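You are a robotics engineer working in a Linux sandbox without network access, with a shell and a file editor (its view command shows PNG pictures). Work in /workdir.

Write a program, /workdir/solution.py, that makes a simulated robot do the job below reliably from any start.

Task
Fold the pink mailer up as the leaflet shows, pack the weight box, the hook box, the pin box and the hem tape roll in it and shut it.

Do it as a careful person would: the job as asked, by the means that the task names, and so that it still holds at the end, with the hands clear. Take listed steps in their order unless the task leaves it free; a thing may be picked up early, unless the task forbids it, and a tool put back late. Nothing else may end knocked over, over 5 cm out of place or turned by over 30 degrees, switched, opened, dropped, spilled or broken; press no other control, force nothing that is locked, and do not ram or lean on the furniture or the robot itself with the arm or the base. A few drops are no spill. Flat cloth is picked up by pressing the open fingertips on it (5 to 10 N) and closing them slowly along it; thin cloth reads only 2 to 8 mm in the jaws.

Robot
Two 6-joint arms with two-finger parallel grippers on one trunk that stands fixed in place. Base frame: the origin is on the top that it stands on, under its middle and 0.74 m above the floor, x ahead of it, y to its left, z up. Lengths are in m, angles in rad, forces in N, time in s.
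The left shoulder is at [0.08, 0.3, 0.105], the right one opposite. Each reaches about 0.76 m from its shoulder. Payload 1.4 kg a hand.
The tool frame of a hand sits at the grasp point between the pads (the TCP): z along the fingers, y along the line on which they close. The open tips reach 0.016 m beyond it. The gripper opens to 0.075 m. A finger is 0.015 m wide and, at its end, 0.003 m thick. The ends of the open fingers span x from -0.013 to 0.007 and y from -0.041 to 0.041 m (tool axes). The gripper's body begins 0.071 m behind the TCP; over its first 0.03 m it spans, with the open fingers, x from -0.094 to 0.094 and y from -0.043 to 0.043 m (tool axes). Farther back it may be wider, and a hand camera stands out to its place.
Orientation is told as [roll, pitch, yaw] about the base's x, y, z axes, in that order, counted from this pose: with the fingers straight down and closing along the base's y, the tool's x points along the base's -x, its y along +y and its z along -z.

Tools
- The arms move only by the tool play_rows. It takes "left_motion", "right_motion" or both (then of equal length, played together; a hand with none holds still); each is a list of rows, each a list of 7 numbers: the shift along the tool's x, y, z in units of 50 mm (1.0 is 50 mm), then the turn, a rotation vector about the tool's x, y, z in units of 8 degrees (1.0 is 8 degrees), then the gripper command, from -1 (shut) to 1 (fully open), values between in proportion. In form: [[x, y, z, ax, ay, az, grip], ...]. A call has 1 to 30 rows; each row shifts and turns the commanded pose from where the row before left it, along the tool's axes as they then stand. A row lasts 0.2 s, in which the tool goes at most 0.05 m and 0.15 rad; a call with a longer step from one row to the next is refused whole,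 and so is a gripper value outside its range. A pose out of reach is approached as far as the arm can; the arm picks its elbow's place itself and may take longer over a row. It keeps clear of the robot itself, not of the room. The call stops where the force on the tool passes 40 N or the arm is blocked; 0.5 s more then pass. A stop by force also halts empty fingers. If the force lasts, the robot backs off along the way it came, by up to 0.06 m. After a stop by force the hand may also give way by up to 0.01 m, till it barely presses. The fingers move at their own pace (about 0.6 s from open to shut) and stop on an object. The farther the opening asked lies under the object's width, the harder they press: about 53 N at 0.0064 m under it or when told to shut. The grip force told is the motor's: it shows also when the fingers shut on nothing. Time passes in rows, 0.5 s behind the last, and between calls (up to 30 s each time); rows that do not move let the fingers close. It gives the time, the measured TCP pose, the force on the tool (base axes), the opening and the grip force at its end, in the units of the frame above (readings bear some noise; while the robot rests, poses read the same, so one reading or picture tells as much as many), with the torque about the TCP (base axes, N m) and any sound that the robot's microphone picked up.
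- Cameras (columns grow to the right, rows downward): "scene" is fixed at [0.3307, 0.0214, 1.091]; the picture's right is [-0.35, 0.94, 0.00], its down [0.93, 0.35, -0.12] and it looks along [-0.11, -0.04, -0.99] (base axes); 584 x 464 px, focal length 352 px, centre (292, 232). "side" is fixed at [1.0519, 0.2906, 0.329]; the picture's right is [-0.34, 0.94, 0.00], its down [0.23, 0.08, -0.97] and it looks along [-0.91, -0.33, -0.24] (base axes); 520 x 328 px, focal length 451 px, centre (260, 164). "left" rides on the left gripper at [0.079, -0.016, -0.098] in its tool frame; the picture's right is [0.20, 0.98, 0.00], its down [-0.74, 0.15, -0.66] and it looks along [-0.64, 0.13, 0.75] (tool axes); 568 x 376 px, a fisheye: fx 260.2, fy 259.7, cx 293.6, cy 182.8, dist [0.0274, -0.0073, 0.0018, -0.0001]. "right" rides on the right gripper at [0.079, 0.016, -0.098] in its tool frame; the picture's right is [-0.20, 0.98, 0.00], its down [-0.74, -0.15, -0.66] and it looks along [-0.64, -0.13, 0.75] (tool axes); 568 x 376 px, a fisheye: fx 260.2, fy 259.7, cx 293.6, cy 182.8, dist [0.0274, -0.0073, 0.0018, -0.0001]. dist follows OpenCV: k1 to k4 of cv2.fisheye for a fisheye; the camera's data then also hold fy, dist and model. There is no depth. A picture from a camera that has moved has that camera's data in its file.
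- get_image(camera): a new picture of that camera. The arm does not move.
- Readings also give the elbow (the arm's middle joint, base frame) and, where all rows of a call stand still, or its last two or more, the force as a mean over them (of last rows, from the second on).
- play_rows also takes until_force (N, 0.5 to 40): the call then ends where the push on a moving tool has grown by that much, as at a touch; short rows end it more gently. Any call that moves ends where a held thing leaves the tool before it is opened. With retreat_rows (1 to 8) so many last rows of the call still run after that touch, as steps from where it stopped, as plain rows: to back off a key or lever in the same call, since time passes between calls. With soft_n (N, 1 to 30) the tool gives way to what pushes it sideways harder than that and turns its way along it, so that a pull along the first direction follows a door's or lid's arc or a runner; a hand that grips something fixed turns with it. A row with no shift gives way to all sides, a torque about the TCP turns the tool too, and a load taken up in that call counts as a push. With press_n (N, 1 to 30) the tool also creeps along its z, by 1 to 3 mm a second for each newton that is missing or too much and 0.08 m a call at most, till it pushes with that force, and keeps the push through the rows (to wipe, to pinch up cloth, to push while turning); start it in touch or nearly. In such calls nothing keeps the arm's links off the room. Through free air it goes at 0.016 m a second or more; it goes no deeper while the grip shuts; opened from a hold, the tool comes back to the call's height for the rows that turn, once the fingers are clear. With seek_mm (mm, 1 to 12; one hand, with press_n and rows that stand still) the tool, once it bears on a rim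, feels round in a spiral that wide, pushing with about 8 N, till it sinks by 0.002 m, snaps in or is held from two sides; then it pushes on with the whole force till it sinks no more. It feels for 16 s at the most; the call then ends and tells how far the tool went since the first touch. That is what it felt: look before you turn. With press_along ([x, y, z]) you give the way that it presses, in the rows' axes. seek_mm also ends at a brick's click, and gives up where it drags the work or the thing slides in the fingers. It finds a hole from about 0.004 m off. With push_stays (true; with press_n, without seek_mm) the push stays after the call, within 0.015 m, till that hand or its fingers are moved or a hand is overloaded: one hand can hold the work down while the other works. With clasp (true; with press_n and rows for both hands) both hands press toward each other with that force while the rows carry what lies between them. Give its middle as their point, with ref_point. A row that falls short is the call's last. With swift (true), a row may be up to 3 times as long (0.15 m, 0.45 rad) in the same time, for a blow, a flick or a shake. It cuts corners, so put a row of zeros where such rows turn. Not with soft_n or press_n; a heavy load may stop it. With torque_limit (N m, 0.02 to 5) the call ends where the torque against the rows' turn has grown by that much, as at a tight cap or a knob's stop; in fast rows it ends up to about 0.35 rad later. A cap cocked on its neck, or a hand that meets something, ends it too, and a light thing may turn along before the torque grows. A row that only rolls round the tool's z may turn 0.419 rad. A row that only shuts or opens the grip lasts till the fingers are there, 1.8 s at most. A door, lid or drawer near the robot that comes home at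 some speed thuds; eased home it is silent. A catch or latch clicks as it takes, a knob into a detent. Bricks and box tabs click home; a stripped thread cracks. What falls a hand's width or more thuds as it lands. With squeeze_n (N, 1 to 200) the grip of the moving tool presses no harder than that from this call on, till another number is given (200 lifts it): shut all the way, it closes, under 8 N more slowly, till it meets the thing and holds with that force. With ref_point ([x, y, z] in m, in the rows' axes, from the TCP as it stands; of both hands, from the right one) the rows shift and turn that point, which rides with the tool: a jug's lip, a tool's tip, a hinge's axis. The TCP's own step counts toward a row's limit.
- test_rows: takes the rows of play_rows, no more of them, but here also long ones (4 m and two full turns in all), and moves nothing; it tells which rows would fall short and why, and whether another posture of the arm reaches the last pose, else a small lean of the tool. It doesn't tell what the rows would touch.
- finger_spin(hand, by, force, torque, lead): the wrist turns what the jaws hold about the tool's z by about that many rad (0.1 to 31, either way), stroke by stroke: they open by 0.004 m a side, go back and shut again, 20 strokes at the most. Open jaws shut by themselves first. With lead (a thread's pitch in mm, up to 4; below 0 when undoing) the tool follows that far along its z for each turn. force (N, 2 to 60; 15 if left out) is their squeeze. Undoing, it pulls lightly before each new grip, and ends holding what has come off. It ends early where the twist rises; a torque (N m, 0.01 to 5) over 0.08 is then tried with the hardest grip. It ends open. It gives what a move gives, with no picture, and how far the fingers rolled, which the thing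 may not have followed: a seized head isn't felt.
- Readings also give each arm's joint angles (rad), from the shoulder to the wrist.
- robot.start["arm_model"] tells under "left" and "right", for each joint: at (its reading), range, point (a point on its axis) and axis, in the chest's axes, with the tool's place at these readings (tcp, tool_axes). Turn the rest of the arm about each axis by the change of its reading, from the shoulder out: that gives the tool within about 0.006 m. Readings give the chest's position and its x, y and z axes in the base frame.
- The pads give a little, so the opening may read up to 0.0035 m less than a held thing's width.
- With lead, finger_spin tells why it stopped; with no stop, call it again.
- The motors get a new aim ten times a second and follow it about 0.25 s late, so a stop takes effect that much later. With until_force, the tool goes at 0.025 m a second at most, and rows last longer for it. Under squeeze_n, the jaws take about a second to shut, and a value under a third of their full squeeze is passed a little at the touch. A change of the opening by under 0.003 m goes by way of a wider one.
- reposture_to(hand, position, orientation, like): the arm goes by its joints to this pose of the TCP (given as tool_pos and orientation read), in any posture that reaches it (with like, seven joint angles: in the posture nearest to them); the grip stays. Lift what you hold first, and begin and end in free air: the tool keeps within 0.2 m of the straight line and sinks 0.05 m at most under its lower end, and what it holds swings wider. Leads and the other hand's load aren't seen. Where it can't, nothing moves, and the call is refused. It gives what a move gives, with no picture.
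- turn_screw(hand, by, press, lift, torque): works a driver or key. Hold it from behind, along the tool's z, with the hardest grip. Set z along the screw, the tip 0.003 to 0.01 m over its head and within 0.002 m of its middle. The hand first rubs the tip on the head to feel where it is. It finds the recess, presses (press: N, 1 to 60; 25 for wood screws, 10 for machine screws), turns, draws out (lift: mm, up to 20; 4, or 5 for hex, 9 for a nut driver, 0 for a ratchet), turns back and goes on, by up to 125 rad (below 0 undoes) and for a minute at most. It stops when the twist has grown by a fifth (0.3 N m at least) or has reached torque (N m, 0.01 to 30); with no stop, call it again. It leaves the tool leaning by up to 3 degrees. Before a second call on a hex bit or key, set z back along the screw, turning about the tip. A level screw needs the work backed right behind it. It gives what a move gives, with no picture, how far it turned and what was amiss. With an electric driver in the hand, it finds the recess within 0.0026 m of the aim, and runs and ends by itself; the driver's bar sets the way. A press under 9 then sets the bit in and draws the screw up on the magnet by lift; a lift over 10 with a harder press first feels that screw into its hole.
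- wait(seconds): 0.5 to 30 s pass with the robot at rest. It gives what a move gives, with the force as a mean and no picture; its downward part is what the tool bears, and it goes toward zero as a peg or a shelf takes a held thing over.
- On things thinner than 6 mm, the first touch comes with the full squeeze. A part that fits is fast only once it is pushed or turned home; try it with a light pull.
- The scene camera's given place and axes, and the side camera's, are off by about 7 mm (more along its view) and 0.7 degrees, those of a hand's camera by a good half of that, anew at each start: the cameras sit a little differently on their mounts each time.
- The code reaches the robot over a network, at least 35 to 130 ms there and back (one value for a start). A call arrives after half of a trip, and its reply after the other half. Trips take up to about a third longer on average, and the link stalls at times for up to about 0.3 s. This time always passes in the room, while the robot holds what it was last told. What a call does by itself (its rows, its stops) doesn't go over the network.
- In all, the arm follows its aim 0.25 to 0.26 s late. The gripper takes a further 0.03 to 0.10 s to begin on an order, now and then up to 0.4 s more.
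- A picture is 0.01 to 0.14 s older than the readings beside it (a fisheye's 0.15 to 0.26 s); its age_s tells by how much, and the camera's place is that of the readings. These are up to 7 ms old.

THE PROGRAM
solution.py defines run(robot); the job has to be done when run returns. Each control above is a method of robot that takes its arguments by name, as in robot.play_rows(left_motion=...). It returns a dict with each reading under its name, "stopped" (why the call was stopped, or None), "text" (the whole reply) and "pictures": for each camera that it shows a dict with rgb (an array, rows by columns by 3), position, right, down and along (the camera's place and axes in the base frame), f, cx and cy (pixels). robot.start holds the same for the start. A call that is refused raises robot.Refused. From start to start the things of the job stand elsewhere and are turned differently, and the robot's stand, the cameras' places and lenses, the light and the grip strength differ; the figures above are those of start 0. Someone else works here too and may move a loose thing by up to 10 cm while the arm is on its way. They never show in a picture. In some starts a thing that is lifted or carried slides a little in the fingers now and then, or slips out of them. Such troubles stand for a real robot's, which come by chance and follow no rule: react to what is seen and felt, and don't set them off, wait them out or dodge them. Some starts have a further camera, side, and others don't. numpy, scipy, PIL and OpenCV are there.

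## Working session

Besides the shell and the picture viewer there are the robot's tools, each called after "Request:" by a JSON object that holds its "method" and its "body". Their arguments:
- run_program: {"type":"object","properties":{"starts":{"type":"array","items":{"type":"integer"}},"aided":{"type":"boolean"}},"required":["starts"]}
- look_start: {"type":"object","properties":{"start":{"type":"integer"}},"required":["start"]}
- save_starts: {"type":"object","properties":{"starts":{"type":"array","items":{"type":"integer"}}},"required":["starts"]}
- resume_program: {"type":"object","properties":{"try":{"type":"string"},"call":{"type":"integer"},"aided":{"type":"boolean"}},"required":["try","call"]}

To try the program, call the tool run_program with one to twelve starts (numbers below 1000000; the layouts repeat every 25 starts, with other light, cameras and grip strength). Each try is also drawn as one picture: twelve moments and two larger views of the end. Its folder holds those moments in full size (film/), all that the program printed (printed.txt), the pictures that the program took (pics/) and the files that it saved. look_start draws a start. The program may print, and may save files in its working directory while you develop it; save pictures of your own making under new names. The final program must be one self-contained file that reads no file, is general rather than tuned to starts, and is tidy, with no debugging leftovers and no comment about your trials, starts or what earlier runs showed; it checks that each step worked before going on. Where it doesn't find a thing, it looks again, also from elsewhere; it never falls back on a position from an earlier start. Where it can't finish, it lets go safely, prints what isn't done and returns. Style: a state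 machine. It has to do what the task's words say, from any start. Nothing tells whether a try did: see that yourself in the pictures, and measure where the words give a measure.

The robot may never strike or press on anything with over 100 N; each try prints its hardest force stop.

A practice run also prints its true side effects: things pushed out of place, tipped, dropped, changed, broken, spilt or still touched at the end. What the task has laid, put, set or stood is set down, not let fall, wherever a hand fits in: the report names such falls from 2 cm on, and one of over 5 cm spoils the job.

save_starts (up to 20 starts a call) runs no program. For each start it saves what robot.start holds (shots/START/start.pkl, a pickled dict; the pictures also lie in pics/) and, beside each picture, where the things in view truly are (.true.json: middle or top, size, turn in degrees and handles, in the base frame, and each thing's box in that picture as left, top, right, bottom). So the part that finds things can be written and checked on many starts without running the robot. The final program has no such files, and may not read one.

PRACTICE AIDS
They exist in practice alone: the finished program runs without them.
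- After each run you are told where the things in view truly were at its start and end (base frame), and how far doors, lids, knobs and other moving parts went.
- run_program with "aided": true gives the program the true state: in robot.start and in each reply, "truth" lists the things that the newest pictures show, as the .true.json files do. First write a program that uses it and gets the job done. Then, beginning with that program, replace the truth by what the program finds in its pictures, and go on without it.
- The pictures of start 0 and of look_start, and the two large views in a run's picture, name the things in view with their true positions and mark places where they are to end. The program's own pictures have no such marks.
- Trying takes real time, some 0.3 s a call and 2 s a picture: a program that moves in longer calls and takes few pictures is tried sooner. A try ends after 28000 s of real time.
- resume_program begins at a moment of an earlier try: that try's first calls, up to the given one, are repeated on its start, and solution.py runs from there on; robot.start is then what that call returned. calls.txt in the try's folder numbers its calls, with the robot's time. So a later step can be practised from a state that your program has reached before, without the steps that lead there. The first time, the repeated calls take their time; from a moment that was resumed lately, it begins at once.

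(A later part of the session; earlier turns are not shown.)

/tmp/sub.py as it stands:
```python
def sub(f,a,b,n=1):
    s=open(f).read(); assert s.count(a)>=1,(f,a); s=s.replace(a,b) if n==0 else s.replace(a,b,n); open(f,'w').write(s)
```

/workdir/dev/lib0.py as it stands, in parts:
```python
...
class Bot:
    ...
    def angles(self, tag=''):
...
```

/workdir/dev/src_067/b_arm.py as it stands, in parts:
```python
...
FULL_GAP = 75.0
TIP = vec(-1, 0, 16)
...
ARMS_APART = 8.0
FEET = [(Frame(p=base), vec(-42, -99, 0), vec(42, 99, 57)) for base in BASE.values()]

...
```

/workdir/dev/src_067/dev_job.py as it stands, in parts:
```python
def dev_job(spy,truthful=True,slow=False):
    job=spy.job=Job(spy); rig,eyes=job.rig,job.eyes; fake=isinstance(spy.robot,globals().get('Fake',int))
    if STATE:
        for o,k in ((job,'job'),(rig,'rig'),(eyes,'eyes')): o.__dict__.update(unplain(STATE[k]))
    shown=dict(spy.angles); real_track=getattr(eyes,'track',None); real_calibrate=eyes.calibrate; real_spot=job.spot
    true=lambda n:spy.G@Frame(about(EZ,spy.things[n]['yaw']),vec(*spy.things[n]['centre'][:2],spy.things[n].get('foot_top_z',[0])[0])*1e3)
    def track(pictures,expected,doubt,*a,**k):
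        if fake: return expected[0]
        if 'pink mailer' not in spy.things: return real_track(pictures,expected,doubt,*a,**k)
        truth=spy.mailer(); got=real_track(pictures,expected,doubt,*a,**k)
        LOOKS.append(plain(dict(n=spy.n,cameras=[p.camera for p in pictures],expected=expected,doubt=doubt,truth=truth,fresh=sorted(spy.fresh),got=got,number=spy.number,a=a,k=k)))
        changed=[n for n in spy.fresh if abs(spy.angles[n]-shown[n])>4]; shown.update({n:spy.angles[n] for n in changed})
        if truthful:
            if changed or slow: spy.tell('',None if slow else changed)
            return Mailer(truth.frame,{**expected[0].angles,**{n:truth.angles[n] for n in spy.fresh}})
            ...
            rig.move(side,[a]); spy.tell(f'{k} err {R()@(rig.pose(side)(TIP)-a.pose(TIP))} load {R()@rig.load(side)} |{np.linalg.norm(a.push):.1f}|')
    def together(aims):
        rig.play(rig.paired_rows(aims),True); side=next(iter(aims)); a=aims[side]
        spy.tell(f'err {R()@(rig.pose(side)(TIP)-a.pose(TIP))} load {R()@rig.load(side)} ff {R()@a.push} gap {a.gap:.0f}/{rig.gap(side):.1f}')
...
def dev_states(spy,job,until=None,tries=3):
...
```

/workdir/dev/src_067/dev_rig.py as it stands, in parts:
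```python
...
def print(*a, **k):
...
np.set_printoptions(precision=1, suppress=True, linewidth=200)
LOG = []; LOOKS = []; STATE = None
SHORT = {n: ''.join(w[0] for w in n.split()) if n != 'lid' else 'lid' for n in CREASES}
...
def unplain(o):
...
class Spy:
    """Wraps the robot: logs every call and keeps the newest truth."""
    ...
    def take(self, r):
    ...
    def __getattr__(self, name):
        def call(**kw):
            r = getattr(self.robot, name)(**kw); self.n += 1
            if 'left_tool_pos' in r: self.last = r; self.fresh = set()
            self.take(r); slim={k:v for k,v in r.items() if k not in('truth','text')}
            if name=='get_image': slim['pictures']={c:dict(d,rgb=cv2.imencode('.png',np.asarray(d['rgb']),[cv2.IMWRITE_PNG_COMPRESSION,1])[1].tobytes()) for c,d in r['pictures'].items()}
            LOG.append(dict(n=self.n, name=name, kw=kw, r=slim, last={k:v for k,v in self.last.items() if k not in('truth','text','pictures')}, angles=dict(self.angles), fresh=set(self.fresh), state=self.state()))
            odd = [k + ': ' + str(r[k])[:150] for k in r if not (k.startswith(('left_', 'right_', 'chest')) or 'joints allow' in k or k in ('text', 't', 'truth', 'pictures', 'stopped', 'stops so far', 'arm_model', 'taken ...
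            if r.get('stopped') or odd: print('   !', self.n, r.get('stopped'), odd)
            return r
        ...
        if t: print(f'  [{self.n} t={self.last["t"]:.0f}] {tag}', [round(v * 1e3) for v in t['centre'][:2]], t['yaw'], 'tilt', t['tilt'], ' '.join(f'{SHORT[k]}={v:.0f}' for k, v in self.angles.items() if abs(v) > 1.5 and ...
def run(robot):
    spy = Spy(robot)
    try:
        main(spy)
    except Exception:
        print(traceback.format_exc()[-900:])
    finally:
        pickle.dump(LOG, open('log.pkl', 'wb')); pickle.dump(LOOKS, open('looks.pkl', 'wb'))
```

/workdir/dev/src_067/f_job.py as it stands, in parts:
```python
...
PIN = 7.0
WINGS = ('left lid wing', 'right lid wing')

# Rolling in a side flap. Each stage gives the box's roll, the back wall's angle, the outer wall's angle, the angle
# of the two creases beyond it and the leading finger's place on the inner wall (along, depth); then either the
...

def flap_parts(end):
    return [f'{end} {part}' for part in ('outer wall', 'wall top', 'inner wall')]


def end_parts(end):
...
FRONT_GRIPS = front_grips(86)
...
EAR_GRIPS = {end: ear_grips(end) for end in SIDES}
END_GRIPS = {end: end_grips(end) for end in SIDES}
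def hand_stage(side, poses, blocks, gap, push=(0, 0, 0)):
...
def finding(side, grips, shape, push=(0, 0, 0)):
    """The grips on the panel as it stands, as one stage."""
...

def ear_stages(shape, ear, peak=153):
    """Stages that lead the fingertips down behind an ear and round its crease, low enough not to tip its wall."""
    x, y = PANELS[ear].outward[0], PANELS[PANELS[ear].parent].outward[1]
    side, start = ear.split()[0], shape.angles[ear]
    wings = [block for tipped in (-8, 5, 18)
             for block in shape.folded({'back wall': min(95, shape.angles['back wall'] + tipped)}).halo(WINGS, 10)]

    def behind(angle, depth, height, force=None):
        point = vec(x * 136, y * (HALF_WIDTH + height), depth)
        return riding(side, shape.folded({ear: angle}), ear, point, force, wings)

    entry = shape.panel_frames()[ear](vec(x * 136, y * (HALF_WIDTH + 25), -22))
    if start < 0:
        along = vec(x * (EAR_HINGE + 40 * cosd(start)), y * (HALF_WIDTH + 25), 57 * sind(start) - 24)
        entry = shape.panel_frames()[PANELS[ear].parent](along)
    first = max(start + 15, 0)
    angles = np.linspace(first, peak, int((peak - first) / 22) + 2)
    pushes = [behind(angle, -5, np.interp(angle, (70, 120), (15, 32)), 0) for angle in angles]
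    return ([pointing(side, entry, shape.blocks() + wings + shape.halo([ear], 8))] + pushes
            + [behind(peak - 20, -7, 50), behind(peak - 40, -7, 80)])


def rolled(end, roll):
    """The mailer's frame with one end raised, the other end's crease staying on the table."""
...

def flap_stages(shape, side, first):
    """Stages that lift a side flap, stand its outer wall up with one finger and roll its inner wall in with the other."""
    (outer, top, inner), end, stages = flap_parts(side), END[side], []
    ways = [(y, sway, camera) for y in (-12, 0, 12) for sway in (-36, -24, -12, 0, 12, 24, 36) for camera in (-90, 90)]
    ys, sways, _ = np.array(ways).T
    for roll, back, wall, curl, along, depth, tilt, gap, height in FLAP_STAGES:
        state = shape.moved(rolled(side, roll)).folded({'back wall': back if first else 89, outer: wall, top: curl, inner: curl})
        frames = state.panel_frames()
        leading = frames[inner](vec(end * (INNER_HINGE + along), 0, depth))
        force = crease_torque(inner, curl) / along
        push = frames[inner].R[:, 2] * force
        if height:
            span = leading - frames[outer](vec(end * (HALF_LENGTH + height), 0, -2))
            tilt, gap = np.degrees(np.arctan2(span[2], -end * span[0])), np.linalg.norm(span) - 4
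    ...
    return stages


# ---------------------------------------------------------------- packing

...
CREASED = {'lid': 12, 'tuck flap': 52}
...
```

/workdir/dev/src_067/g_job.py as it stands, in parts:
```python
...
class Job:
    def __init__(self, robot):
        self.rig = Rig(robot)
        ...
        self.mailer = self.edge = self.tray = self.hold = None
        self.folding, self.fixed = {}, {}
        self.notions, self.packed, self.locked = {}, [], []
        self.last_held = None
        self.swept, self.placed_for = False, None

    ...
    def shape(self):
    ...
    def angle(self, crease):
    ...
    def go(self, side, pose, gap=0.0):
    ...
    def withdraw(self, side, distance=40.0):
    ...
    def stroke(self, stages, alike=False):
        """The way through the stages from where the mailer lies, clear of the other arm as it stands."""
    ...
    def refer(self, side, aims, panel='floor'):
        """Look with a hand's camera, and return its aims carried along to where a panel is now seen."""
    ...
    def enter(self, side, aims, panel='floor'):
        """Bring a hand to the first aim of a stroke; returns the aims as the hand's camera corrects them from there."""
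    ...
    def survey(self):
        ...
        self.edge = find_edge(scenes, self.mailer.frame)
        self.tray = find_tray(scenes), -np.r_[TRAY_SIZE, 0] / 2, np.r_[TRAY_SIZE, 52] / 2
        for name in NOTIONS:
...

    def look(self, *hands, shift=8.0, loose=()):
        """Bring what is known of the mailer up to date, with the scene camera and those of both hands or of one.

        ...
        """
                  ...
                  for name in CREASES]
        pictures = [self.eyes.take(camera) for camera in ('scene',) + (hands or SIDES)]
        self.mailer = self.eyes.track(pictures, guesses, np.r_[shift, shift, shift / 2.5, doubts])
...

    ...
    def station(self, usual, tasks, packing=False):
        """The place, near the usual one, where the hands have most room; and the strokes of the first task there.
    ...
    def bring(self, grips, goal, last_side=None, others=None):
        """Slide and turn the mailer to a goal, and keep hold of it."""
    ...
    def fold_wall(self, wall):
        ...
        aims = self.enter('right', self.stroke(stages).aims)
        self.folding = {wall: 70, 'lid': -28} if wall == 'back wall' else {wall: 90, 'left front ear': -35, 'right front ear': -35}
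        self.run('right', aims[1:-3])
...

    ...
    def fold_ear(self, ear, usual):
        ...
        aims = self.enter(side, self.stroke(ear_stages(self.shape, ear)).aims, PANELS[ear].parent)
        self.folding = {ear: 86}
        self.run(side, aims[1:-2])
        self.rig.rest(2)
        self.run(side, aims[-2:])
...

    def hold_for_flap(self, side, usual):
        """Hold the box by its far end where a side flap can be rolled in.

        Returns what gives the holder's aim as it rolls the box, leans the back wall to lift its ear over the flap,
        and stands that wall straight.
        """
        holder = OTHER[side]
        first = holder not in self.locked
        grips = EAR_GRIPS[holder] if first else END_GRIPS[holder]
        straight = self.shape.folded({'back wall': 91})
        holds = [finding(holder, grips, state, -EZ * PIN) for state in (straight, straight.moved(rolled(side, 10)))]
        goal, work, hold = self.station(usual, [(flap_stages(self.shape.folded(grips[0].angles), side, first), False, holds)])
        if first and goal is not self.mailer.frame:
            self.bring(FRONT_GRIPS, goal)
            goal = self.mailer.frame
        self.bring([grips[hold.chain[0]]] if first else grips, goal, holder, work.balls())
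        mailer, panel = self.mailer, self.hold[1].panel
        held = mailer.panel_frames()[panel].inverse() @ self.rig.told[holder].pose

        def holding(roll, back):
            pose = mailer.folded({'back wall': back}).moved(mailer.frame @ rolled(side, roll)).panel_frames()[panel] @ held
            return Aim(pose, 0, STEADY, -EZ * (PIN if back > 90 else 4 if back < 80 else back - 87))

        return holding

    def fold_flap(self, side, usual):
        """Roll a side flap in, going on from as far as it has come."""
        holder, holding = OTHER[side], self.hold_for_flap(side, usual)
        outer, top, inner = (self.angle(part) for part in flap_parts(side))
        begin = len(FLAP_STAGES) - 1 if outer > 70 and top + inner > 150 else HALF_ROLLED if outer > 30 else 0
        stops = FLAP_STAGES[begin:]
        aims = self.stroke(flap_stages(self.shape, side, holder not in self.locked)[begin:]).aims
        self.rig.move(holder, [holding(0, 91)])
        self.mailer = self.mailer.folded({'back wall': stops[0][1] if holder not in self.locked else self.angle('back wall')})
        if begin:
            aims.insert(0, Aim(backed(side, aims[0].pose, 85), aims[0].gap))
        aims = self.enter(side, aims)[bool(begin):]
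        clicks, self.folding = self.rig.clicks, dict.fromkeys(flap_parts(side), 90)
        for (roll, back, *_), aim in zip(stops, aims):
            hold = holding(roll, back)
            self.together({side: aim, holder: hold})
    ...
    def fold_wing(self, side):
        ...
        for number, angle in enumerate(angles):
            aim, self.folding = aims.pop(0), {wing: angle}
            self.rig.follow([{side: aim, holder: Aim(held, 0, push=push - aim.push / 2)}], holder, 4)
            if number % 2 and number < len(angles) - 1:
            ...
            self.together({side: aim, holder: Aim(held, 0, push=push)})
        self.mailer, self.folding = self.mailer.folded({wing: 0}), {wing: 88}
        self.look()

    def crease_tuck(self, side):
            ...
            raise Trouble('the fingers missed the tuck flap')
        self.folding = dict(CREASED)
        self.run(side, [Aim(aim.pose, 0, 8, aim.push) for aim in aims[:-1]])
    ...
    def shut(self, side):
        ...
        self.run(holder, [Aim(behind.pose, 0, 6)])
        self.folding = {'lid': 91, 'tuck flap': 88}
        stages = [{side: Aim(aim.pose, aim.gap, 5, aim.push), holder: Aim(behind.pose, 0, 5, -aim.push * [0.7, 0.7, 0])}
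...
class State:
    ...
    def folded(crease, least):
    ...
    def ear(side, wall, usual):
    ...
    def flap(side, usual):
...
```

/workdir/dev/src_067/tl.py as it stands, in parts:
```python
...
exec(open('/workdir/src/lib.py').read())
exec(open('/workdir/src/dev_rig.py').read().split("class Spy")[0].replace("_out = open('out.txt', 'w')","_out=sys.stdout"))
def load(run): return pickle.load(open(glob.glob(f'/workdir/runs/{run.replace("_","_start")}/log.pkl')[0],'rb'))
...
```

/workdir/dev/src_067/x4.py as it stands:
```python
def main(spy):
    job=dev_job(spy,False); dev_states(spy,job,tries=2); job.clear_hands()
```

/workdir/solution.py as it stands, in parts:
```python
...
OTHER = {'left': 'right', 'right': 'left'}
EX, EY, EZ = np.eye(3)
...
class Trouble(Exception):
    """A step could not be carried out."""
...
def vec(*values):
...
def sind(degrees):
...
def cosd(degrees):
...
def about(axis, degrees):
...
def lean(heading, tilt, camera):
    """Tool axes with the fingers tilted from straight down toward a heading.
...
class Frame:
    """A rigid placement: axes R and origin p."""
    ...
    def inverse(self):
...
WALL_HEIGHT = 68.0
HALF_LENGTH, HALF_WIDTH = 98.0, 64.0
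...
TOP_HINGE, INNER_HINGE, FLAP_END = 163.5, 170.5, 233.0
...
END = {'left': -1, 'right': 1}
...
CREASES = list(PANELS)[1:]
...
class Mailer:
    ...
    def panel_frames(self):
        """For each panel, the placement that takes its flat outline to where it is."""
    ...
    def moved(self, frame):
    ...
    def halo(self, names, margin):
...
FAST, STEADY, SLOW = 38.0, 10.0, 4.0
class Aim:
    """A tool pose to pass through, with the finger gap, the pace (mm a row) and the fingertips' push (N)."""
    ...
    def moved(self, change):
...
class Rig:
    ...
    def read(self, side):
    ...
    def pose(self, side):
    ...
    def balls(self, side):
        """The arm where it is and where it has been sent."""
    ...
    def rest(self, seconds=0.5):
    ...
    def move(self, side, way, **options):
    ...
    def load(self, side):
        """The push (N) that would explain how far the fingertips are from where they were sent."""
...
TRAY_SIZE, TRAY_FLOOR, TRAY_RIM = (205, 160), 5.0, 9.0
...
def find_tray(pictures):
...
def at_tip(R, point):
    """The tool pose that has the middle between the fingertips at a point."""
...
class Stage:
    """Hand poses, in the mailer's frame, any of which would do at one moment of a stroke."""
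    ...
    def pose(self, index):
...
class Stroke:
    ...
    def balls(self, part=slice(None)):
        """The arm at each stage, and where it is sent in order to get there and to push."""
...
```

```bash
cd /workdir/src; cat d_things.py fake.py fk.sh
```

```text
# ---------------------------------------------------------------- seeing the table and the things on it

TRAY_SIZE, TRAY_FLOOR, TRAY_RIM = (205, 160), 5.0, 9.0
MAT_MARGIN = 13.0


def ramp(values, low, high):
    return np.clip((values - low) / (high - low), 0, 1)


def colour_share(picture, colour):
    """How much each pixel looks like a colour, from 0 to 1."""
    bright = picture.rgb.max(2) + 8
    red, green, blue = cv2.split(picture.rgb / bright[..., None])
    tests = {'green': lambda: ramp(green - np.maximum(red, blue), 0, 0.08),
             'wood': lambda: ramp(green - blue, 0.08, 0.16) * ramp(red - green, 0.04, 0.12),
             'blue': lambda: ramp(blue - np.maximum(red, 0.8 * green), 0.08, 0.22),
             'yellow': lambda: ramp(green - blue, 0.3, 0.45) * ramp(red - green, -0.1, -0.03),
             'red': lambda: ramp(red - green, 0.33, 0.48) * ramp(green - blue, 0.25, 0.15),
             'white': lambda: ramp(blue, 0.57, 0.69) * ramp(np.minimum(red, green), 0.76, 0.82) * ramp(bright, 80, 130)}
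    return np.float32(tests[colour]())


def plan_view(pictures, colours, frame, half_size, step):
    """The colours on a level plane, as the pictures show it between them."""
    total, count = 0, 1e-6
    for picture in pictures:
        pixels = picture.from_above(frame, half_size, step)
        seen = picture.sample(np.float32(~picture.covered), pixels)[..., None]
        total = total + seen * np.dstack([picture.sample(colour_share(picture, colour), pixels) for colour in colours])
        count = count + seen
    return np.float32(total / count)


def locate(pictures, colours, pattern, centre, reach, rounded=False):
    """How well a pattern fits at best within reach of a point, and its placement there.

    The pattern gives, for points (x, y), a list of regions with the weight of each colour in them.
    """
    half = max(pattern.size) * 0.6 + 22
    frame, yaws = Frame(p=centre), np.arange(0, 360, 10)
    for step in (max(pattern.size) / 36, max(pattern.size) / 100):
        count = int(half / step)
        plan = plan_view(pictures, colours, frame, [(count + int(reach / step)) * step] * 2, step)
        y, x = np.mgrid[-count:count + 1, -count:count + 1] * step
        best = (-np.inf,)
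        for yaw in yaws[:1] if rounded else yaws:
            regions = pattern(x * cosd(yaw) + y * sind(yaw), y * cosd(yaw) - x * sind(yaw))
            stamp = sum(region[..., None] / region.sum() * vec(*weights) for region, weights in regions)
            _, score, _, corner = cv2.minMaxLoc(cv2.matchTemplate(plan, np.float32(stamp), cv2.TM_CCORR))
            best = max(best, (score, yaw, *corner))
        frame = Frame(p=frame(np.r_[(vec(*best[2:]) - int(reach / step)) * step, 0]))
        reach, yaws = 3 * step, best[1] + np.arange(-8, 8.1, 1)
    return best[0], Frame(about(EZ, best[1]), frame.p)


class Pattern:
    """What a thing of a size looks like from above."""

    def __init__(self, kind, size):
        self.kind, self.size = kind, size[:2]

    def __call__(self, x, y):
        length, width = self.size
        beyond = np.maximum(np.abs(x) - length / 2, np.abs(y) - width / 2)
        inside, around = beyond < 0, (beyond > 1) & (beyond < 9)
        if self.kind == 'tray':
            return [(inside & (beyond > -12), (0.3, -0.3)), (inside, (0.2, -0.5)), (around, (-0.3, 0.5))]
        if self.kind == 'ring':
            radius = np.hypot(x, y) / length
            return [((radius > 0.27) & (radius < 0.49), (1,)), (radius < 0.22, (-0.6,)), ((radius > 0.52) & (radius < 0.68), (-0.6,))]
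        if self.kind == 'underside':
            return [(inside, (0.8, -0.5)), (around, (-0.8, 0))]
        label = (np.abs(x) < 0.43 * length) & (y > -0.41 * width) & (y < 0.19 * width)
        return [(label, (-0.4, 0.6)), (inside & ~label, (0.7, -0.3)), (around, (-0.2, -0.1))]


def find_tray(pictures):
    score, frame = locate(pictures, ('wood', 'green'), Pattern('tray', TRAY_SIZE), vec(250, 0, TRAY_RIM), 650)
    if score < 0.45:
        raise Trouble('the tray is not to be seen')
    return Frame.flat(*frame.p[:2], frame.yaw)


def find_edge(pictures, blank):
    """The table's edge in front of the blank, as a frame whose y axis points onto the table."""
    frame, step = blank @ Frame(p=(0, -260, 0)), 2.0
    green = plan_view(pictures, ['green'], frame, (260, 120), step)[::-1, :, 0]
    rows = np.cumsum(green - 0.5, 0).argmax(0)
    points = np.column_stack([np.arange(len(rows)) * step - 260, 120 - (rows + 0.5) * step])[rows > 0]
    offsets = points[:, 1] - np.arange(-0.2, 0.2, 0.01)[:, None] * points[:, 0]
    lines = (np.abs(offsets[:, ::8, None] - offsets[:, None]) < 3).reshape(-1, len(points))
    if len(points) < 80 or lines.sum(1).max() < 80:
        raise Trouble('the table\'s edge is not to be seen')
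    slope, offset = np.polyfit(*points[lines[lines.sum(1).argmax()]].T, 1)
    return frame @ Frame.flat(0, offset - MAT_MARGIN, np.degrees(np.arctan(slope)))


class Notion:
    """A thing to pack: its size and colour, its place in the box and whether the fingers close along its length."""

    def __init__(self, size, colour, place, lengthwise):
        self.size, self.colour, self.place, self.lengthwise = vec(*size), colour, Frame(p=(*place, CARD)), lengthwise
        self.width = size[0] if lengthwise else size[1]
        self.wide, self.shut = min(FULL_GAP, self.width + 24), self.width - 10
        self.round = size[0] == size[1]

    def find(self, pictures, near, reach):
        """Its placement, with the origin under its middle, if it shows within reach of a point on what it stands on."""
        top = near + EZ * self.size[2]
        colours = ['white'] if self.round else [self.colour, 'white']
        for kind in ['ring'] if self.round else ['label', 'underside']:
            score, frame = locate(pictures, colours, Pattern(kind, self.size), top, reach, self.round)
            self.score = score
            if score > 0.5:
                return Frame(p=-EZ * self.size[2]) @ frame
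        return None

    def block(self, frame):
        return frame, self.size * [-0.5, -0.5, 0], self.size * [0.5, 0.5, 1]

    def outline(self):
        """Points round its underside, in its own frame."""
        return np.array([(x, y, 0) for x in (-0.5, 0, 0.5) for y in (-0.5, 0, 0.5)]) * self.size

    def grips(self):
        """Hand poses in the thing's own frame."""
        cameras = (90, -90) if self.lengthwise else (0, 180)
        return [at_tip(lean(camera, tilt, camera), vec(0, 0, self.size[2] - 11))
                for camera in cameras for tilt in (-36, -24, -12, 0, 12)]


NOTIONS = {
    'weight box': Notion((72, 46, 18), 'blue', (-41, 2), False),
    'hook box': Notion((68, 46, 20), 'yellow', (41, 2), False),
    'pin box': Notion((60, 40, 18), 'red', (-32, -27), True),
    'hem tape roll': Notion((48, 48, 20), 'white', (36, -26), True),
}
"""Kinematic stand-in for the robot, to dry-run solution.py offline."""
import pickle,sys,numpy as np
exec(open('/workdir/solution.py').read())
import sys; _out=sys.stdout; LOG=type('N',(),{'append':lambda *a:None})()
class Fake:
    class Refused(Exception): pass
    def __init__(self,start):
        self.start=start; self.r=dict(start); rig=Rig(self); self.T={s:rig.read(s) for s in SIDES}; self.r['stopped']=None
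    def put(self,s,T,gap):
        q,room=solve_joints(s,T.R,T.p); q=q[0]; m=MIRROR[s]
        if room[0]<-2e-2: print('   FAKE: out of reach',s,np.round(q,2).tolist())
        self.T[s]=T; self.r[s+'_tool_pos']=list(T.p/1e3); self.r[s+'_orientation']=list(Rotation.from_matrix(T.R@DOWN).as_euler('xyz'))
        self.r[s+'_joint angles']=[m*q[0],q[1],0,q[2],q[3],m*q[4]+np.pi/2,m*q[5]]; self.r[s+'_finger_gap']=self.squeeze(s,gap)/1e3
    def squeeze(self,s,gap):
        self.r['heard']='click' if abs(gap-5)<1e-3 else None
        if not self.r['heard']: del self.r['heard']
        return next((n.width-1 for n in NOTIONS.values() if abs(gap-n.width+10)<1e-3),max(gap,2.5))
    def play_rows(self,left_motion=None,right_motion=None,**kw):
        n=len(left_motion or right_motion); worst=1e9; low=1e9
        for k in range(n):
            for s,m in (('left',left_motion),('right',right_motion)):
                if m:
                    r=np.array(m[k]); assert np.linalg.norm(r[:3])<=1 and np.linalg.norm(r[3:6])*np.radians(8)<=.15
                    self.put(s,self.T[s]@Frame(turn(r[3:6]*np.radians(8)),r[:3]*50),(r[6]+1)*37.5)
            rig=Rig.__new__(Rig); rig.reply=self.r; rig.bias=self.job.rig.bias; b={s:arm_balls(s,rig.joints(s),rig.gap(s)) for s in SIDES}
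            g=[robot_gaps(b['left'])[0],robot_gaps(b['right'])[0],robot_gaps(b['left'],b['right'])[0]+.01]
            if min(g)<worst: worst=min(g); who=['left','right','both'][np.argmin(g)],k,n,[rig.read(s).p.round().tolist() for s in SIDES]
            low=min(low,*[block_gaps(b[s][:,FINGER_COUNT:HAND_COUNT],RADII[FINGER_COUNT:HAND_COUNT],self.job.room[:2])[0] for s in SIDES])
        if worst<14 or low<6: print('   FAKE: robot gap %.0f, table gap %.0f'%(worst,low),who,[x.name for x in __import__('traceback').extract_stack()][5:-4])
        self.r['t']+=n*.2+.6; self.r=dict(self.r); return self.r
    def keep(self,spy):
        if self.name.isdigit(): pickle.dump((spy.state(),{k:v for k,v in self.r.items() if k not in('pictures','truth')}),open(f'/tmp/fk_{self.name}@{spy.number}.pkl','wb'))
    def wait(self,seconds): self.r['t']+=seconds; return self.r
    def get_image(self,camera): return dict(pictures={camera:self.start['pictures'].get(camera)})
def load_start(arg):
    import json,glob
    global STATE
    if '@' in arg:
        STATE,r=pickle.load(open(f'/tmp/fk_{arg}.pkl','rb')); s=load_start(arg.split('@')[0]); s.pop('truth'); STATE.update(last={},lens={c:dict(d,shape=d['rgb'].shape) for c,d in s['pictures'].items()}); return {**s,**r}
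    if ':' in arg:
        d,n=arg.split(':'); L=pickle.load(open(glob.glob(f'/workdir/runs/{d}*/log.pkl')[0],'rb')); e=[e for e in L if e['n']==int(n)][0]
        r={**L[0]['r'],**e['last']}; r.pop('truth',0); STATE={**e['state'],'last':{},'lens':{c:dict(d,shape=np.shape(d['rgb'])) for c,d in r['pictures'].items()}}; return r
    s=pickle.load(open(f'/workdir/shots/{arg}/start.pkl','rb')); s['truth']=sum([json.load(open(f))['things'] for f in glob.glob(f'/workdir/shots/{arg}/pics/*.true.json')],[]); return s
if __name__=='__main__':
    for a in sys.argv[1:]:
        f=Fake(load_start(a)); t=time.time(); f.name=a
        try: main(Spy(f))
        except Trouble as e: print('TROUBLE',e,[x.name for x in __import__('traceback').extract_tb(e.__traceback__)][2:])
        print(a,'robot time',round(f.r['t']),'cpu',round(time.time()-t,1))
#!/bin/bash
# dry-run several starts, two at a time; show only what is odd
cd /workdir/src; printf '%s\n' "$@" | OMP_NUM_THREADS=1 xargs -P2 -I{} sh -c 'python3 fake.py {} > /tmp/fake_{}.txt 2>&1'
for n in "$@"; do awk '/^[a-z]/{s=$0} /FAKE|^  [a-z]|Error|line [0-9]|LEFT|robot time/{print "  " s ": " $0} /^   (station|stroke|hold|press|grip|backstop|way|carry)/{c=($1=="station"||$1=="stroke")?$3:($1=="grip")?$(NF-2):$2; if (c>70) print "  " s ":" substr($0,1,60)}' /tmp/fake_$n.txt | sed -E 's/ +/ /g' | cut -c1-150; done
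```

```bash
cd /workdir/src
python3 - <<'E'
exec(open('/tmp/sub.py').read())
import re
s=open('f_job.py').read()
a=s.index('# Rolling in a side flap.'); b=s.index('def flap_parts')
s=s[:a]+'''# Rolling in a side flap. Each stage gives the box's roll, the angles of the flap's three creases and the leading
# finger's place on the inner wall (along, depth).
LIFTING = [(10, -4, 0, 0, 92, 30), (10, -4, 0, 0, 90, -22), (10, -4, 0, 0, 50, -21), (0, 12, 5, 5, 48, -9)]
RAISING = [(0, 35, 9, 8, 46, -3), (0, 62, 7, 6, 45, -2), (0, 86, 6, 5, 45, -2)]
ROLLING = [(0, 90, 35, 9, 45, -2), (0, 90, 70, 10, 45, -2), (0, 90, 97, 28, 45, -2), (0, 90, 98, 50, 50, -2),
           (0, 90, 98, 58, 57, -2)]
UNLOCKED = (90, 72, 107)
FLAP_MISHAPS = [UNLOCKED, (50, 52, 61), (60, 55, 10), (8, 60, 6), (0, 0, 0)]


'''+s[b:]
a=s.index('def flap_stages'); b=s.index('# ---------------------------------------------------------------- packing')
s=s[:a]+'''def flap_stops(shape, side):
    """The stages that a side flap has yet to go through."""
    outer, top, inner = (shape.angles[part] for part in flap_parts(side))
    if max(outer, top) < 22:
        return LIFTING + RAISING + ROLLING
    now = (90, min(top, 70), 10) if outer > 75 else (outer, top, inner)
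    ahead = [(0, *np.maximum(angles, now), along, depth) for _, *angles, along, depth in RAISING + ROLLING]
    return [(0, *now, 45, -26)] + list(dict.fromkeys(ahead))


def flap_stages(shape, side, stops):
    """One finger stands a side flap up and rolls it in; once it curls, the other finger keeps the outer wall upright."""
    (outer, _, inner), end, stages = flap_parts(side), END[side], []
    ways = [(y, sway, camera) for y in (-12, 0, 12) for sway in (-36, -24, -12, 0, 12, 24, 36) for camera in (-90, 90)]
    ys, sways, _ = np.array(ways).T
    for roll, wall, top, curl, along, depth in stops:
        state = shape.moved(rolled(side, roll)).folded(dict(zip(flap_parts(side), (wall, top, curl))))
        frames = state.panel_frames()
        leading = frames[inner](vec(end * (INNER_HINGE + along), 0, depth))
        push = frames[inner].R[:, 2] * np.interp(wall + top, (0, 90, 125), (0, 1.3, 2.8)) * (depth > -10)
        tilt, gap = np.interp(wall + top, (92, 125), (55, 40)), np.interp(wall, (35, 62, 86), (0, 20, 60))
        if top + curl > 60:
            height = np.interp(wall + top + curl, (160, 215, 246), (50, 42, 16))
            span = leading - frames[outer](vec(end * (HALF_LENGTH + height), 0, min(-2, depth / 2)))
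            tilt, gap = np.degrees(np.arctan2(span[2], -end * span[0])), np.linalg.norm(span) - 4
            push = push + frames[outer].R[:, 2] * 1.5 * (depth > -10) - EZ * np.interp(top + curl, (80, 125), (0, 2.5))
        axes = np.array([lean(90 + 90 * end, min(tilt, 60), camera) @ about(EY, sway) for _, sway, camera in ways])
        tips = leading + vec(end * cosd(tilt), 0, -sind(tilt)) * (gap / 2 + 2) + axes[:, :, 2] * 3 + ys[:, None] * EY
        blocks = state.blocks(end_parts(side)) + state.halo(WINGS + ('lid',), 15)
        stages.append(Stage(side, axes, tips, blocks, min(gap, FULL_GAP), push, (sways / 35) ** 2 + ((ys - 12) / 8) ** 2))
    return stages


def homing_stage(shape, side):
    """The fingertips bear on a rolled wall's top, their ends lying across it."""
    poses = [at_tip(lean(90, tilt, camera), vec(END[side] * 94.5, y, WALL_HEIGHT + 4))
             for y in (-15, 0, 15) for tilt in (-12, 0, 12, 24) for camera in (0, 180)]
    return hand_stage(side, poses, shape.blocks(end_parts(side)) + shape.halo(WINGS + ('lid',), 8), 0.0, -EZ * 11)


'''+s[b:]
s=s.replace('''def ear_stages(shape, ear, peak=153):''','''def ear_stages(shape, ear):''')
s=s.replace('''    side, start = ear.split()[0], shape.angles[ear]
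''','''    side, start, peak = ear.split()[0], shape.angles[ear], 153 if 'front' in ear else 165
    if 'front' in ear and start < 25:
        start = min(start, -36)
''')
open('f_job.py','w').write(s)

s=open('g_job.py').read()
a=s.index('    def hold_for_flap'); b=s.index('    def together')
s=s[:a]+'''    def hold_for_flap(self, side, usual):
        """Hold the box by its far end where a side flap can be rolled in.

        Returns what gives the holder's aim as it rolls the box, and as it lets the back wall yield to the flap's top.
        """
        holder = OTHER[side]
        first = holder not in self.locked
        grips = EAR_GRIPS[holder] if first else END_GRIPS[holder]
        straight = self.shape.folded({'back wall': 91})
        holds = [finding(holder, grips, state, -EZ * PIN) for state in (straight, straight.moved(rolled(side, 10)))]
        stages = flap_stages(straight, side, flap_stops(straight, side)) + [homing_stage(straight, side)]
        goal, work, hold = self.station(usual, [(stages, False, holds)])
        if first and goal is not self.mailer.frame:
            self.bring(FRONT_GRIPS, goal)
            goal = self.mailer.frame
        self.bring([grips[hold.chain[0]]] if first else grips, goal, holder, work.balls())
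        mailer, panel = self.mailer, self.hold[1].panel
        held = mailer.panel_frames()[panel].inverse() @ self.rig.told[holder].pose

        def holding(roll=0, yielding=False):
            state = mailer.folded({'back wall': 89 if yielding else 91}).moved(mailer.frame @ rolled(side, roll))
            return Aim(state.panel_frames()[panel] @ held, 0, STEADY, -EZ * (3 if yielding else PIN))

        return holding

    def fold_flap(self, side, usual):
        """Roll a side flap in, going on from as far as it has come."""
        holder, holding, parts = OTHER[side], self.hold_for_flap(side, usual), flap_parts(side)
        self.rig.move(holder, [holding()])
        self.mailer = self.mailer.folded({'back wall': 88.5})
        stops = flap_stops(self.shape, side)
        aims = self.enter(side, self.stroke(flap_stages(self.shape, side, stops)).aims)
        for stop in stops:
            self.outcomes = [dict(zip(parts, angles)) for angles in FLAP_MISHAPS]
            self.together({side: aims.pop(0), holder: holding(stop[0], stop[2] > 80)})
            if stop == RAISING[-1]:
                self.outcomes = [dict(zip(parts, stop[1:4])), dict(zip(parts, (8, 90, 8)))]
                self.mailer = self.mailer.folded({ear: max(88, self.angle(ear)) for ear in end_parts(side)[3:]})
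                aims = self.refer(side, aims)
        for squeeze in (10, 18):
            if self.seat_tabs(side, self.rig.told[side].pose, squeeze):
                break
        self.press_home(side)
        if self.rig.clicks:
            self.locked.append(side)
            self.fixed.update({**dict.fromkeys(end_parts(side), 89.6), 'front wall': 86.5, 'back wall': 88.5})
            self.outcomes, self.rig.clicks = [], 0
        self.look(shift=12)

    def seat_tabs(self, side, pose, squeeze):
        """With the fingers astride a rolled wall, squeeze it upright, then draw its tabs down into their slots with a
        light grip; returns whether they have clicked."""
        self.rig.move(side, [Aim(pose, gap, SLOW, -EZ) for gap in np.arange(self.rig.told[side].gap, 6, -5)] + [Aim(pose, 6, SLOW)] * 3,
                      loose=True)
        if self.rig.gap(side) > 12.5:
            raise Trouble('the wall does not close up between the fingers')
        astride = self.rig.pose(side)
        high = Frame(p=EZ * (28 - astride(TIP)[2])) @ astride
        self.rig.move(side, [Aim(astride, 16)] * 3 + [Aim(high, 16, 6)], loose=True)
        self.rig.move(side, [Aim(high, 0)] * 6, loose=True, squeeze_n=squeeze)
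        low = Frame(p=-EZ * 8) @ self.rig.pose(side)
        self.rig.move(side, [Aim(low, 0, SLOW, -EZ * force) for force in (6, 12, 16, 16)], loose=True)
        self.rig.move(side, [Aim(self.rig.pose(side), 0), Aim(self.rig.pose(side), 22)] + [Aim(self.rig.pose(side), 22)] * 2, loose=True, squeeze_n=200)
        return True

    def press_home(self, side):
        self.withdraw(side, 85)
        self.mailer = self.mailer.folded(dict(zip(flap_parts(side), UNLOCKED)))
        aim, = self.stroke([homing_stage(self.shape, side)]).aims
        self.go(side, Frame(p=EZ * 18) @ aim.pose)
        self.rig.move(side, [Aim(aim.pose, 0, SLOW)] + [Aim(Frame(p=-EZ * 7) @ aim.pose, 0, SLOW, aim.push)] * 3)
        self.withdraw(side, 30)

'''+s[b:]
s=s.replace("self.folding, self.fixed = {}, {}","self.outcomes, self.fixed = [], {}")
a=s.index('    def look(self'); b=s.index('        pictures = [self.eyes.take(camera) for camera in')
s=s[:a]+'''    def expect(self, angles):
        """Note a fold that is about to be made; it may come off wholly, in part or not at all."""
        self.outcomes = [{name: share * angle + (1 - share) * self.angle(name) for name, angle in angles.items()} for share in (1, 0.5, 0)]

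    def look(self, *hands, shift=8.0, loose=()):
        """Bring what is known of the mailer up to date, with the scene camera and those of both hands or of one.

        `loose` creases may have sprung back.
        """
        known, outcomes, self.outcomes = self.mailer.folded(self.fixed), self.outcomes or [{}], []
        guesses = [known.folded(angles) for angles in outcomes]
        doubts = [20 if name in outcomes[0] or name in loose else 1.2 if name in self.fixed else 5 if abs(known.angles[name]) > 10 else 3
                  for name in CREASES]
'''+s[b:]
s=s.replace("""self.folding = {wall: 70, 'lid': -28} if wall == 'back wall' else {wall: 90, 'left front ear': -35, 'right front ear': -35}""","""self.expect({wall: 70, 'lid': -28} if wall == 'back wall' else {wall: 90, 'left front ear': -35, 'right front ear': -35})""")
s=s.replace("self.folding = {ear: 86}","self.expect({ear: 88})").replace("self.rig.rest(2)","self.rig.rest(2.5)")
s=s.replace("""            aim, self.folding = aims.pop(0), {wing: angle}
""","""            aim = aims.pop(0)
            self.expect({wing: angle})
""")
s=s.replace("""        self.mailer, self.folding = self.mailer.folded({wing: 0}), {wing: 88}
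""","""        self.outcomes = [{wing: angle} for angle in (88, 44, 0)]
""")
s=s.replace("self.folding = dict(CREASED)","self.expect(CREASED)").replace("self.folding = {'lid': 91, 'tuck flap': 88}","self.expect({'lid': 91, 'tuck flap': 88})")
assert 'self.folding' not in s
s=s.replace("""self.tray = find_tray(scenes), -np.r_[TRAY_SIZE, 0] / 2, np.r_[TRAY_SIZE, 52] / 2""","""self.tray = find_tray(scenes), -np.r_[TRAY_SIZE, 200] / 2, np.r_[TRAY_SIZE, 52] / 2""")
open('g_job.py','w').write(s)
sub('b_arm.py',"vec(-42, -99, 0), vec(42, 99, 57)","vec(-42, -99, -100), vec(42, 99, 57)")
sub('fake.py',"'click' if abs(gap-5)<1e-3","'click' if abs(gap-22)<1e-3")
E
cat > mk.sh <<'E'
#!/bin/bash
# mk.sh xN.py [RUN CALL]...
cd /workdir/src; cat [a-z]_*.py dev_rig.py dev_job.py $1 > ../solution.py; shift
[ -n "$1" ] && python3 - "$@" >> ../solution.py <<'EOP'
import sys,pickle,glob,numpy as np
print('STATES = []')
for run,n in zip(sys.argv[1::2],sys.argv[2::2]):
    L=pickle.load(open(glob.glob(f'../runs/{run}*/log.pkl')[0],'rb')); e=[e for e in L if e['n']==int(n)][0]
    lens={c:{**{k:np.asarray(v).tolist() for k,v in d.items() if k!='rgb'},'shape':list(np.shape(d['rgb']))} for c,d in L[0]['r']['pictures'].items()}
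    print('STATES.append(',repr({**e['state'],'lens':lens,'last':{k:np.asarray(v).tolist() for k,v in e['last'].items() if k!='arm_model'}}),')')
EOP
python3 -m py_compile ../solution.py
E
python3 - <<'E'
exec(open('/tmp/sub.py').read())
sub('/workdir/src/dev_rig.py',"LOG = []; LOOKS = []; STATE = None","LOG = []; LOOKS = []; STATE = None; STATES = []")
sub('/workdir/src/dev_rig.py',"""def run(robot):
    spy = Spy(robot)""","""def run(robot):
    global STATE
    if STATES:
        print(list(robot.start))
        if 'left_tool_pos' in robot.start: key=lambda S:sum(np.abs(np.subtract(S['last'][k],robot.start[k])).sum() for k in ('left_tool_pos','right_tool_pos'))
        else: key=lambda S:min(abs(S['lens'][c]['f']-d['f'])+abs(S['lens'][c]['cx']-d['cx']) for c,d in robot.start['pictures'].items())
        STATE=min(STATES,key=key)
    spy = Spy(robot)""")
sub('/workdir/src/dev_job.py',"""o.__dict__.update(unplain(STATE[k]))
""","""o.__dict__.update(unplain(STATE[k]))
        if job.tray[1][2]==0: job.tray[1][2]=-100
        if 'folding' in STATE['job']: rig.clicks=0
""")
E
./mk.sh x4.py; ./fk.sh 4 0
```

```text
 pack the weight box: carry 74 [48, 45, 73, 59, 59, 87, 101, 115, 129, 143, 129
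 pack the pin box: carry 149 [48, 45, 45, 73, 101, 129, 143, 171, 157, 157, 
 pack the hem tape roll: carry 87 [50, 73, 87, 129, 143, 129, 129, 129, 115, 115, 
 shut the lid: LEFT []
 shut the lid: 4 robot time 638 cpu 35.9
 roll in the left wall: station 41 73 [230. -65.] 255 [59, 4]
 shut the lid: LEFT []
 shut the lid: 0 robot time 667 cpu 34.9
```

```bash
cd /workdir/src; python3 - <<'E'
exec(open('/tmp/sub.py').read())
sub('g_job.py','''        for squeeze in (10, 18):
            if self.seat_tabs(side, self.rig.told[side].pose, squeeze):
                break
        self.press_home(side)
''','''        self.seat_tabs(side)
        if not self.rig.clicks:
            self.press_home(side)
''')
s=open('g_job.py').read(); a=s.index('    def seat_tabs'); b=s.index('    def together')
s=s[:a]+'''    def seat_tabs(self, side):
        """With the fingers astride a rolled wall, squeeze it upright, then draw its tabs into their slots with a light grip."""
        told = self.rig.told[side]
        self.rig.move(side, [Aim(told.pose, gap, SLOW, -EZ) for gap in (*np.arange(told.gap - 8, 8, -5), 6, 6, 6)], loose=True)
        if self.rig.gap(side) > 12.5:
            raise Trouble('the wall does not close up between the fingers')
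        astride = self.rig.pose(side)
        high = Frame(p=EZ * (28 - astride(TIP)[2])) @ astride
        self.rig.move(side, [Aim(astride, 16)] * 3 + [Aim(high, 16, 6)], loose=True)
        self.rig.move(side, [Aim(high, 0)] * 6, loose=True, squeeze_n=self.squeezes[0])
        self.squeezes = np.roll(self.squeezes, -1).tolist()
        low = Frame(p=-EZ * 8) @ self.rig.pose(side)
        self.rig.move(side, [Aim(low, 0, SLOW, -EZ * force) for force in (6, 12, 16, 16)], loose=True)
        self.rig.move(side, [Aim(self.rig.pose(side), gap) for gap in (0, 22, 22, 22)], loose=True, squeeze_n=200)
        self.withdraw(side, 85)

    def press_home(self, side):
        self.mailer = self.mailer.folded(dict(zip(flap_parts(side), UNLOCKED)))
        aim, = self.stroke([homing_stage(self.shape, side)]).aims
        self.go(side, Frame(p=EZ * 18) @ aim.pose)
        self.rig.move(side, [Aim(aim.pose, 0, SLOW)] + [Aim(Frame(p=-EZ * 7) @ aim.pose, 0, SLOW, aim.push)] * 3)
        self.withdraw(side, 30)

'''+s[b:]
s=s.replace("        self.last_held = None\n","        self.last_held, self.squeezes = None, [10, 18, 6]\n",1)
open('g_job.py','w').write(s)
sub('fake.py',"'click' if abs(gap-22)<1e-3","'click' if gap<1 and self.job.rig.told[s].push[2]==-11")
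E
cat > x5.py <<'E'
def main(spy):
    job=dev_job(spy,False,True); dev_states(spy,job,until=9,tries=2)
E
./mk.sh x5.py; OMP_NUM_THREADS=1 python3 fake.py 0@7 | cut -c1-250 | grep -v '^  \['; OMP_NUM_THREADS=1 python3 fake.py 067_start29:199 | cut -c1-250| grep -v '^  \['
```

```text
roll in the left wall
   @ 7 203 284
   station 41 73 [230. -65.] 255 [59, 4]
   way 3
   legs 0.0 [('left', '30>6 c177', [50.0, -67.0, 36.0], 3)]
   legs 10.0 [('right', '25>90 c-90', [95.0, 20.0, 26.0], 1)]
   stroke left 26 0 0 0 0 0 0 0 0 0 1 1 1 56>-90 c174 | 41>-86 c172 | 37>-63 c177 | 36>-14 c164 | 36>-17 c166 | 36>-10 c162
   stroke left 1 1 24>-14 c74
   ! 258 None ['heard: click']
roll in the right wall
   @ 8 262 350
   station 43 67 [270.  30.] 300 [57, 0]
   way 6
   legs 0.0 [('left', '0>0 c-90', [-94.0, -25.0, 32.0], 5)]
   stroke right 21 0 0 0 0 0 0 0 0 0 0 1 3 58>91 c-170 | 46>85 c-165 | 37>78 c-162 | 24>29 c-149 | 24>34 c-150 | 24>22 c-148
   stroke right 0 0 24>30 c-60
   ! 305 None ['heard: click']
LEFT []
0@7 robot time 407 cpu 5.8
fold in the left back ear
   @ 6 199 335
   station 11 32 [269.1 -72.4] 285 [32, 0]
   legs 0.0 [('right', '30>173 c2', [50.0, -67.0, 36.0], 1)]
   stroke left 32 1 3 2 5 0 0 0 0 0 0 0 60>-89 c-175 | 48>-74 c-152 | 48>-56 c-146 | 48>-38 c-159 | 48>-38 c175 | 48>-38 c141 | 48>-20 c133
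   FAKE: robot gap 90, table gap 0 ('right', 0, 30, [[325.0, 36.0, 105.0], [220.0, -141.0, 50.0]]) ['<lambda>', 'fold_ear', 'enter', 'go', 'travel']
roll in the left wall
   @ 7 208 352
   station 43 76 [290. -45.] 255 [56, 8]
   way 1
   legs 0.0 [('right', '30>173 c2', [50.0, -67.0, 36.0], 4)]
   legs 7.0 [('right', '25>90 c-90', [95.0, 20.0, 26.0], 1)]
   stroke left 23 0 0 0 0 0 0 0 0 0 1 1 1 56>-90 c174 | 41>-86 c172 | 37>-63 c177 | 36>-14 c164 | 36>-17 c166 | 36>-10 c162
   stroke left 1 1 24>-14 c74
   ! 250 None ['heard: click']
roll in the right wall
   @ 8 254 409
   station 44 68 [270.  30.] 300 [57, 0]
   way 3
   legs 0.0 [('left', '0>0 c-90', [-94.0, -25.0, 32.0], 5)]
   stroke right 23 0 0 0 0 0 0 0 0 0 1 2 1 58>91 c-170 | 46>85 c-165 | 37>78 c-162 | 24>29 c-149 | 24>34 c-150 | 36>25 c-147
   stroke right 0 0 24>30 c-60
   ! 297 None ['heard: click']
LEFT []
067_start29:199 robot time 467 cpu 5.9
```

```bash
cd /workdir/src; python3 - <<'E'
exec(open('/tmp/sub.py').read())
sub('g_job.py','''        stages = flap_stages(straight, side, flap_stops(straight, side)) + [homing_stage(straight, side)]
        goal, work, hold = self.station(usual, [(stages, False, holds)])''','''        goal, work, hold = self.station(usual, [(flap_stages(straight, side, flap_stops(straight, side)), False, holds),
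                                                ([homing_stage(straight, side)], True, None)])''')
sub('mk.sh',"    lens={","    e['state']['job']['mailer']=L[int(n)+1]['state']['job']['mailer']\n    lens={")
sub('fake.py',"        r={**L[0]['r'],**e['last']};","        e['state']['job']['mailer']=L[int(n)+1]['state']['job']['mailer']; r={**L[0]['r'],**e['last']};")
sub('dev_job.py',"        if 'folding' in STATE['job']: rig.clicks=0\n","        if 'folding' in STATE['job']: rig.clicks=0\n")
E
cat > x5.py <<'E'
def main(spy):
    job=dev_job(spy,False,True); dev_states(spy,job,until=9,tries=2)
E
./mk.sh x5.py; export OMP_NUM_THREADS=1; for a in 067_start29:199 067_start26:246; do python3 fake.py $a | cut -c1-200| grep -v '^  \['; done;  ./mk.sh x5.py 067_start29 199 067_start26 246
```

```text
roll in the left wall
   @ 7 199 335
   station 10 47 [290. -25.] 255 [24, 11, 0]
   way 2
   legs 0.0 [('right', '30>173 c2', [50.0, -67.0, 36.0], 4)]
   legs 1.0 [('right', '25>90 c-90', [95.0, 20.0, 26.0], 1)]
   stroke left 23 0 0 0 0 0 0 0 0 0 1 1 1 56>-90 c174 | 41>-86 c172 | 37>-63 c177 | 36>-14 c164 | 36>-17 c166 | 36>-10 c162
   stroke left 0 0 24>-14 c74
   ! 241 None ['heard: click']
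roll in the right wall
   @ 8 245 391
   station 2 39 [230.  10.] 285 [30, 1, 0]
   way 5
   legs 1.0 [('left', '0>0 c-90', [-94.0, -25.0, 32.0], 3)]
   stroke right 28 0 0 0 0 0 0 0 0 0 1 1 1 56>90 c-174 | 41>86 c-172 | 37>63 c-177 | 36>14 c-164 | 36>17 c-166 | 36>10 c-162
   stroke right 0 0 24>14 c-75
   ! 288 None ['heard: click']
LEFT []
067_start29:199 robot time 449 cpu 3.3
roll in the right wall
   @ 8 246 410
   station 6 41 [270.  70.] 285 [29, 1, 0]
   way 12
   legs 2.0 [('left', '30>90 c-90', [-94.0, 25.0, 32.0], 5)]
   stroke right 27 0 0 0 0 0 0 0 0 3 1 1 1 58>76 c174 | 46>70 c179 | 37>63 c-177 | 36>14 c-164 | 36>17 c-166 | 36>10 c-162
   stroke right 15 15 0>0 c-75
   FAKE: robot gap 12, table gap 73 ('both', 24, 25, [[254.0, 184.0, 39.0], [302.0, -13.0, 106.0]]) ['<lambda>', 'fold_flap', 'press_home', 'go', 'travel']
   FAKE: robot gap 13, table gap 73 ('both', 0, 10, [[254.0, 184.0, 39.0], [302.0, -13.0, 103.0]]) ['<lambda>', 'fold_flap', 'press_home', 'move']
   ! 289 None ['heard: click']
   FAKE: robot gap 12, table gap 73 ('both', 4, 5, [[254.0, 184.0, 39.0], [302.0, -13.0, 115.0]]) ['<lambda>', 'fold_flap', 'press_home', 'withdraw', 'move']
LEFT []
067_start26:246 robot time 468 cpu 2.2
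```

```bash
cd /workdir/src; python3 - <<'E'
exec(open('/tmp/sub.py').read())
sub('f_job.py','''for y in (-15, 0, 15) for tilt in (-12, 0, 12, 24) for camera in (0, 180)]''','''for y in (0, -18, 18) for tilt in (-12, 0, 12, 24) for camera in (0, 180, 40, -40, 140, -140)]''')
E
./mk.sh x5.py; export OMP_NUM_THREADS=1; for a in 067_start26:246; do python3 fake.py $a | cut -c1-200| grep -v '^  \['; done;  ./mk.sh x5.py 067_start29 199 067_start26 246
```

```text
roll in the right wall
   @ 8 246 410
   station 6 41 [270.  70.] 285 [29, 1, 0]
   way 12
   legs 2.0 [('left', '30>90 c-90', [-94.0, 25.0, 32.0], 5)]
   stroke right 27 0 0 0 0 0 0 0 0 3 1 1 1 58>76 c174 | 46>70 c179 | 37>63 c-177 | 36>14 c-164 | 36>17 c-166 | 36>10 c-162
   stroke right 0 0 24>14 c142
   ! 289 None ['heard: click']
LEFT []
067_start26:246 robot time 466 cpu 1.4
```

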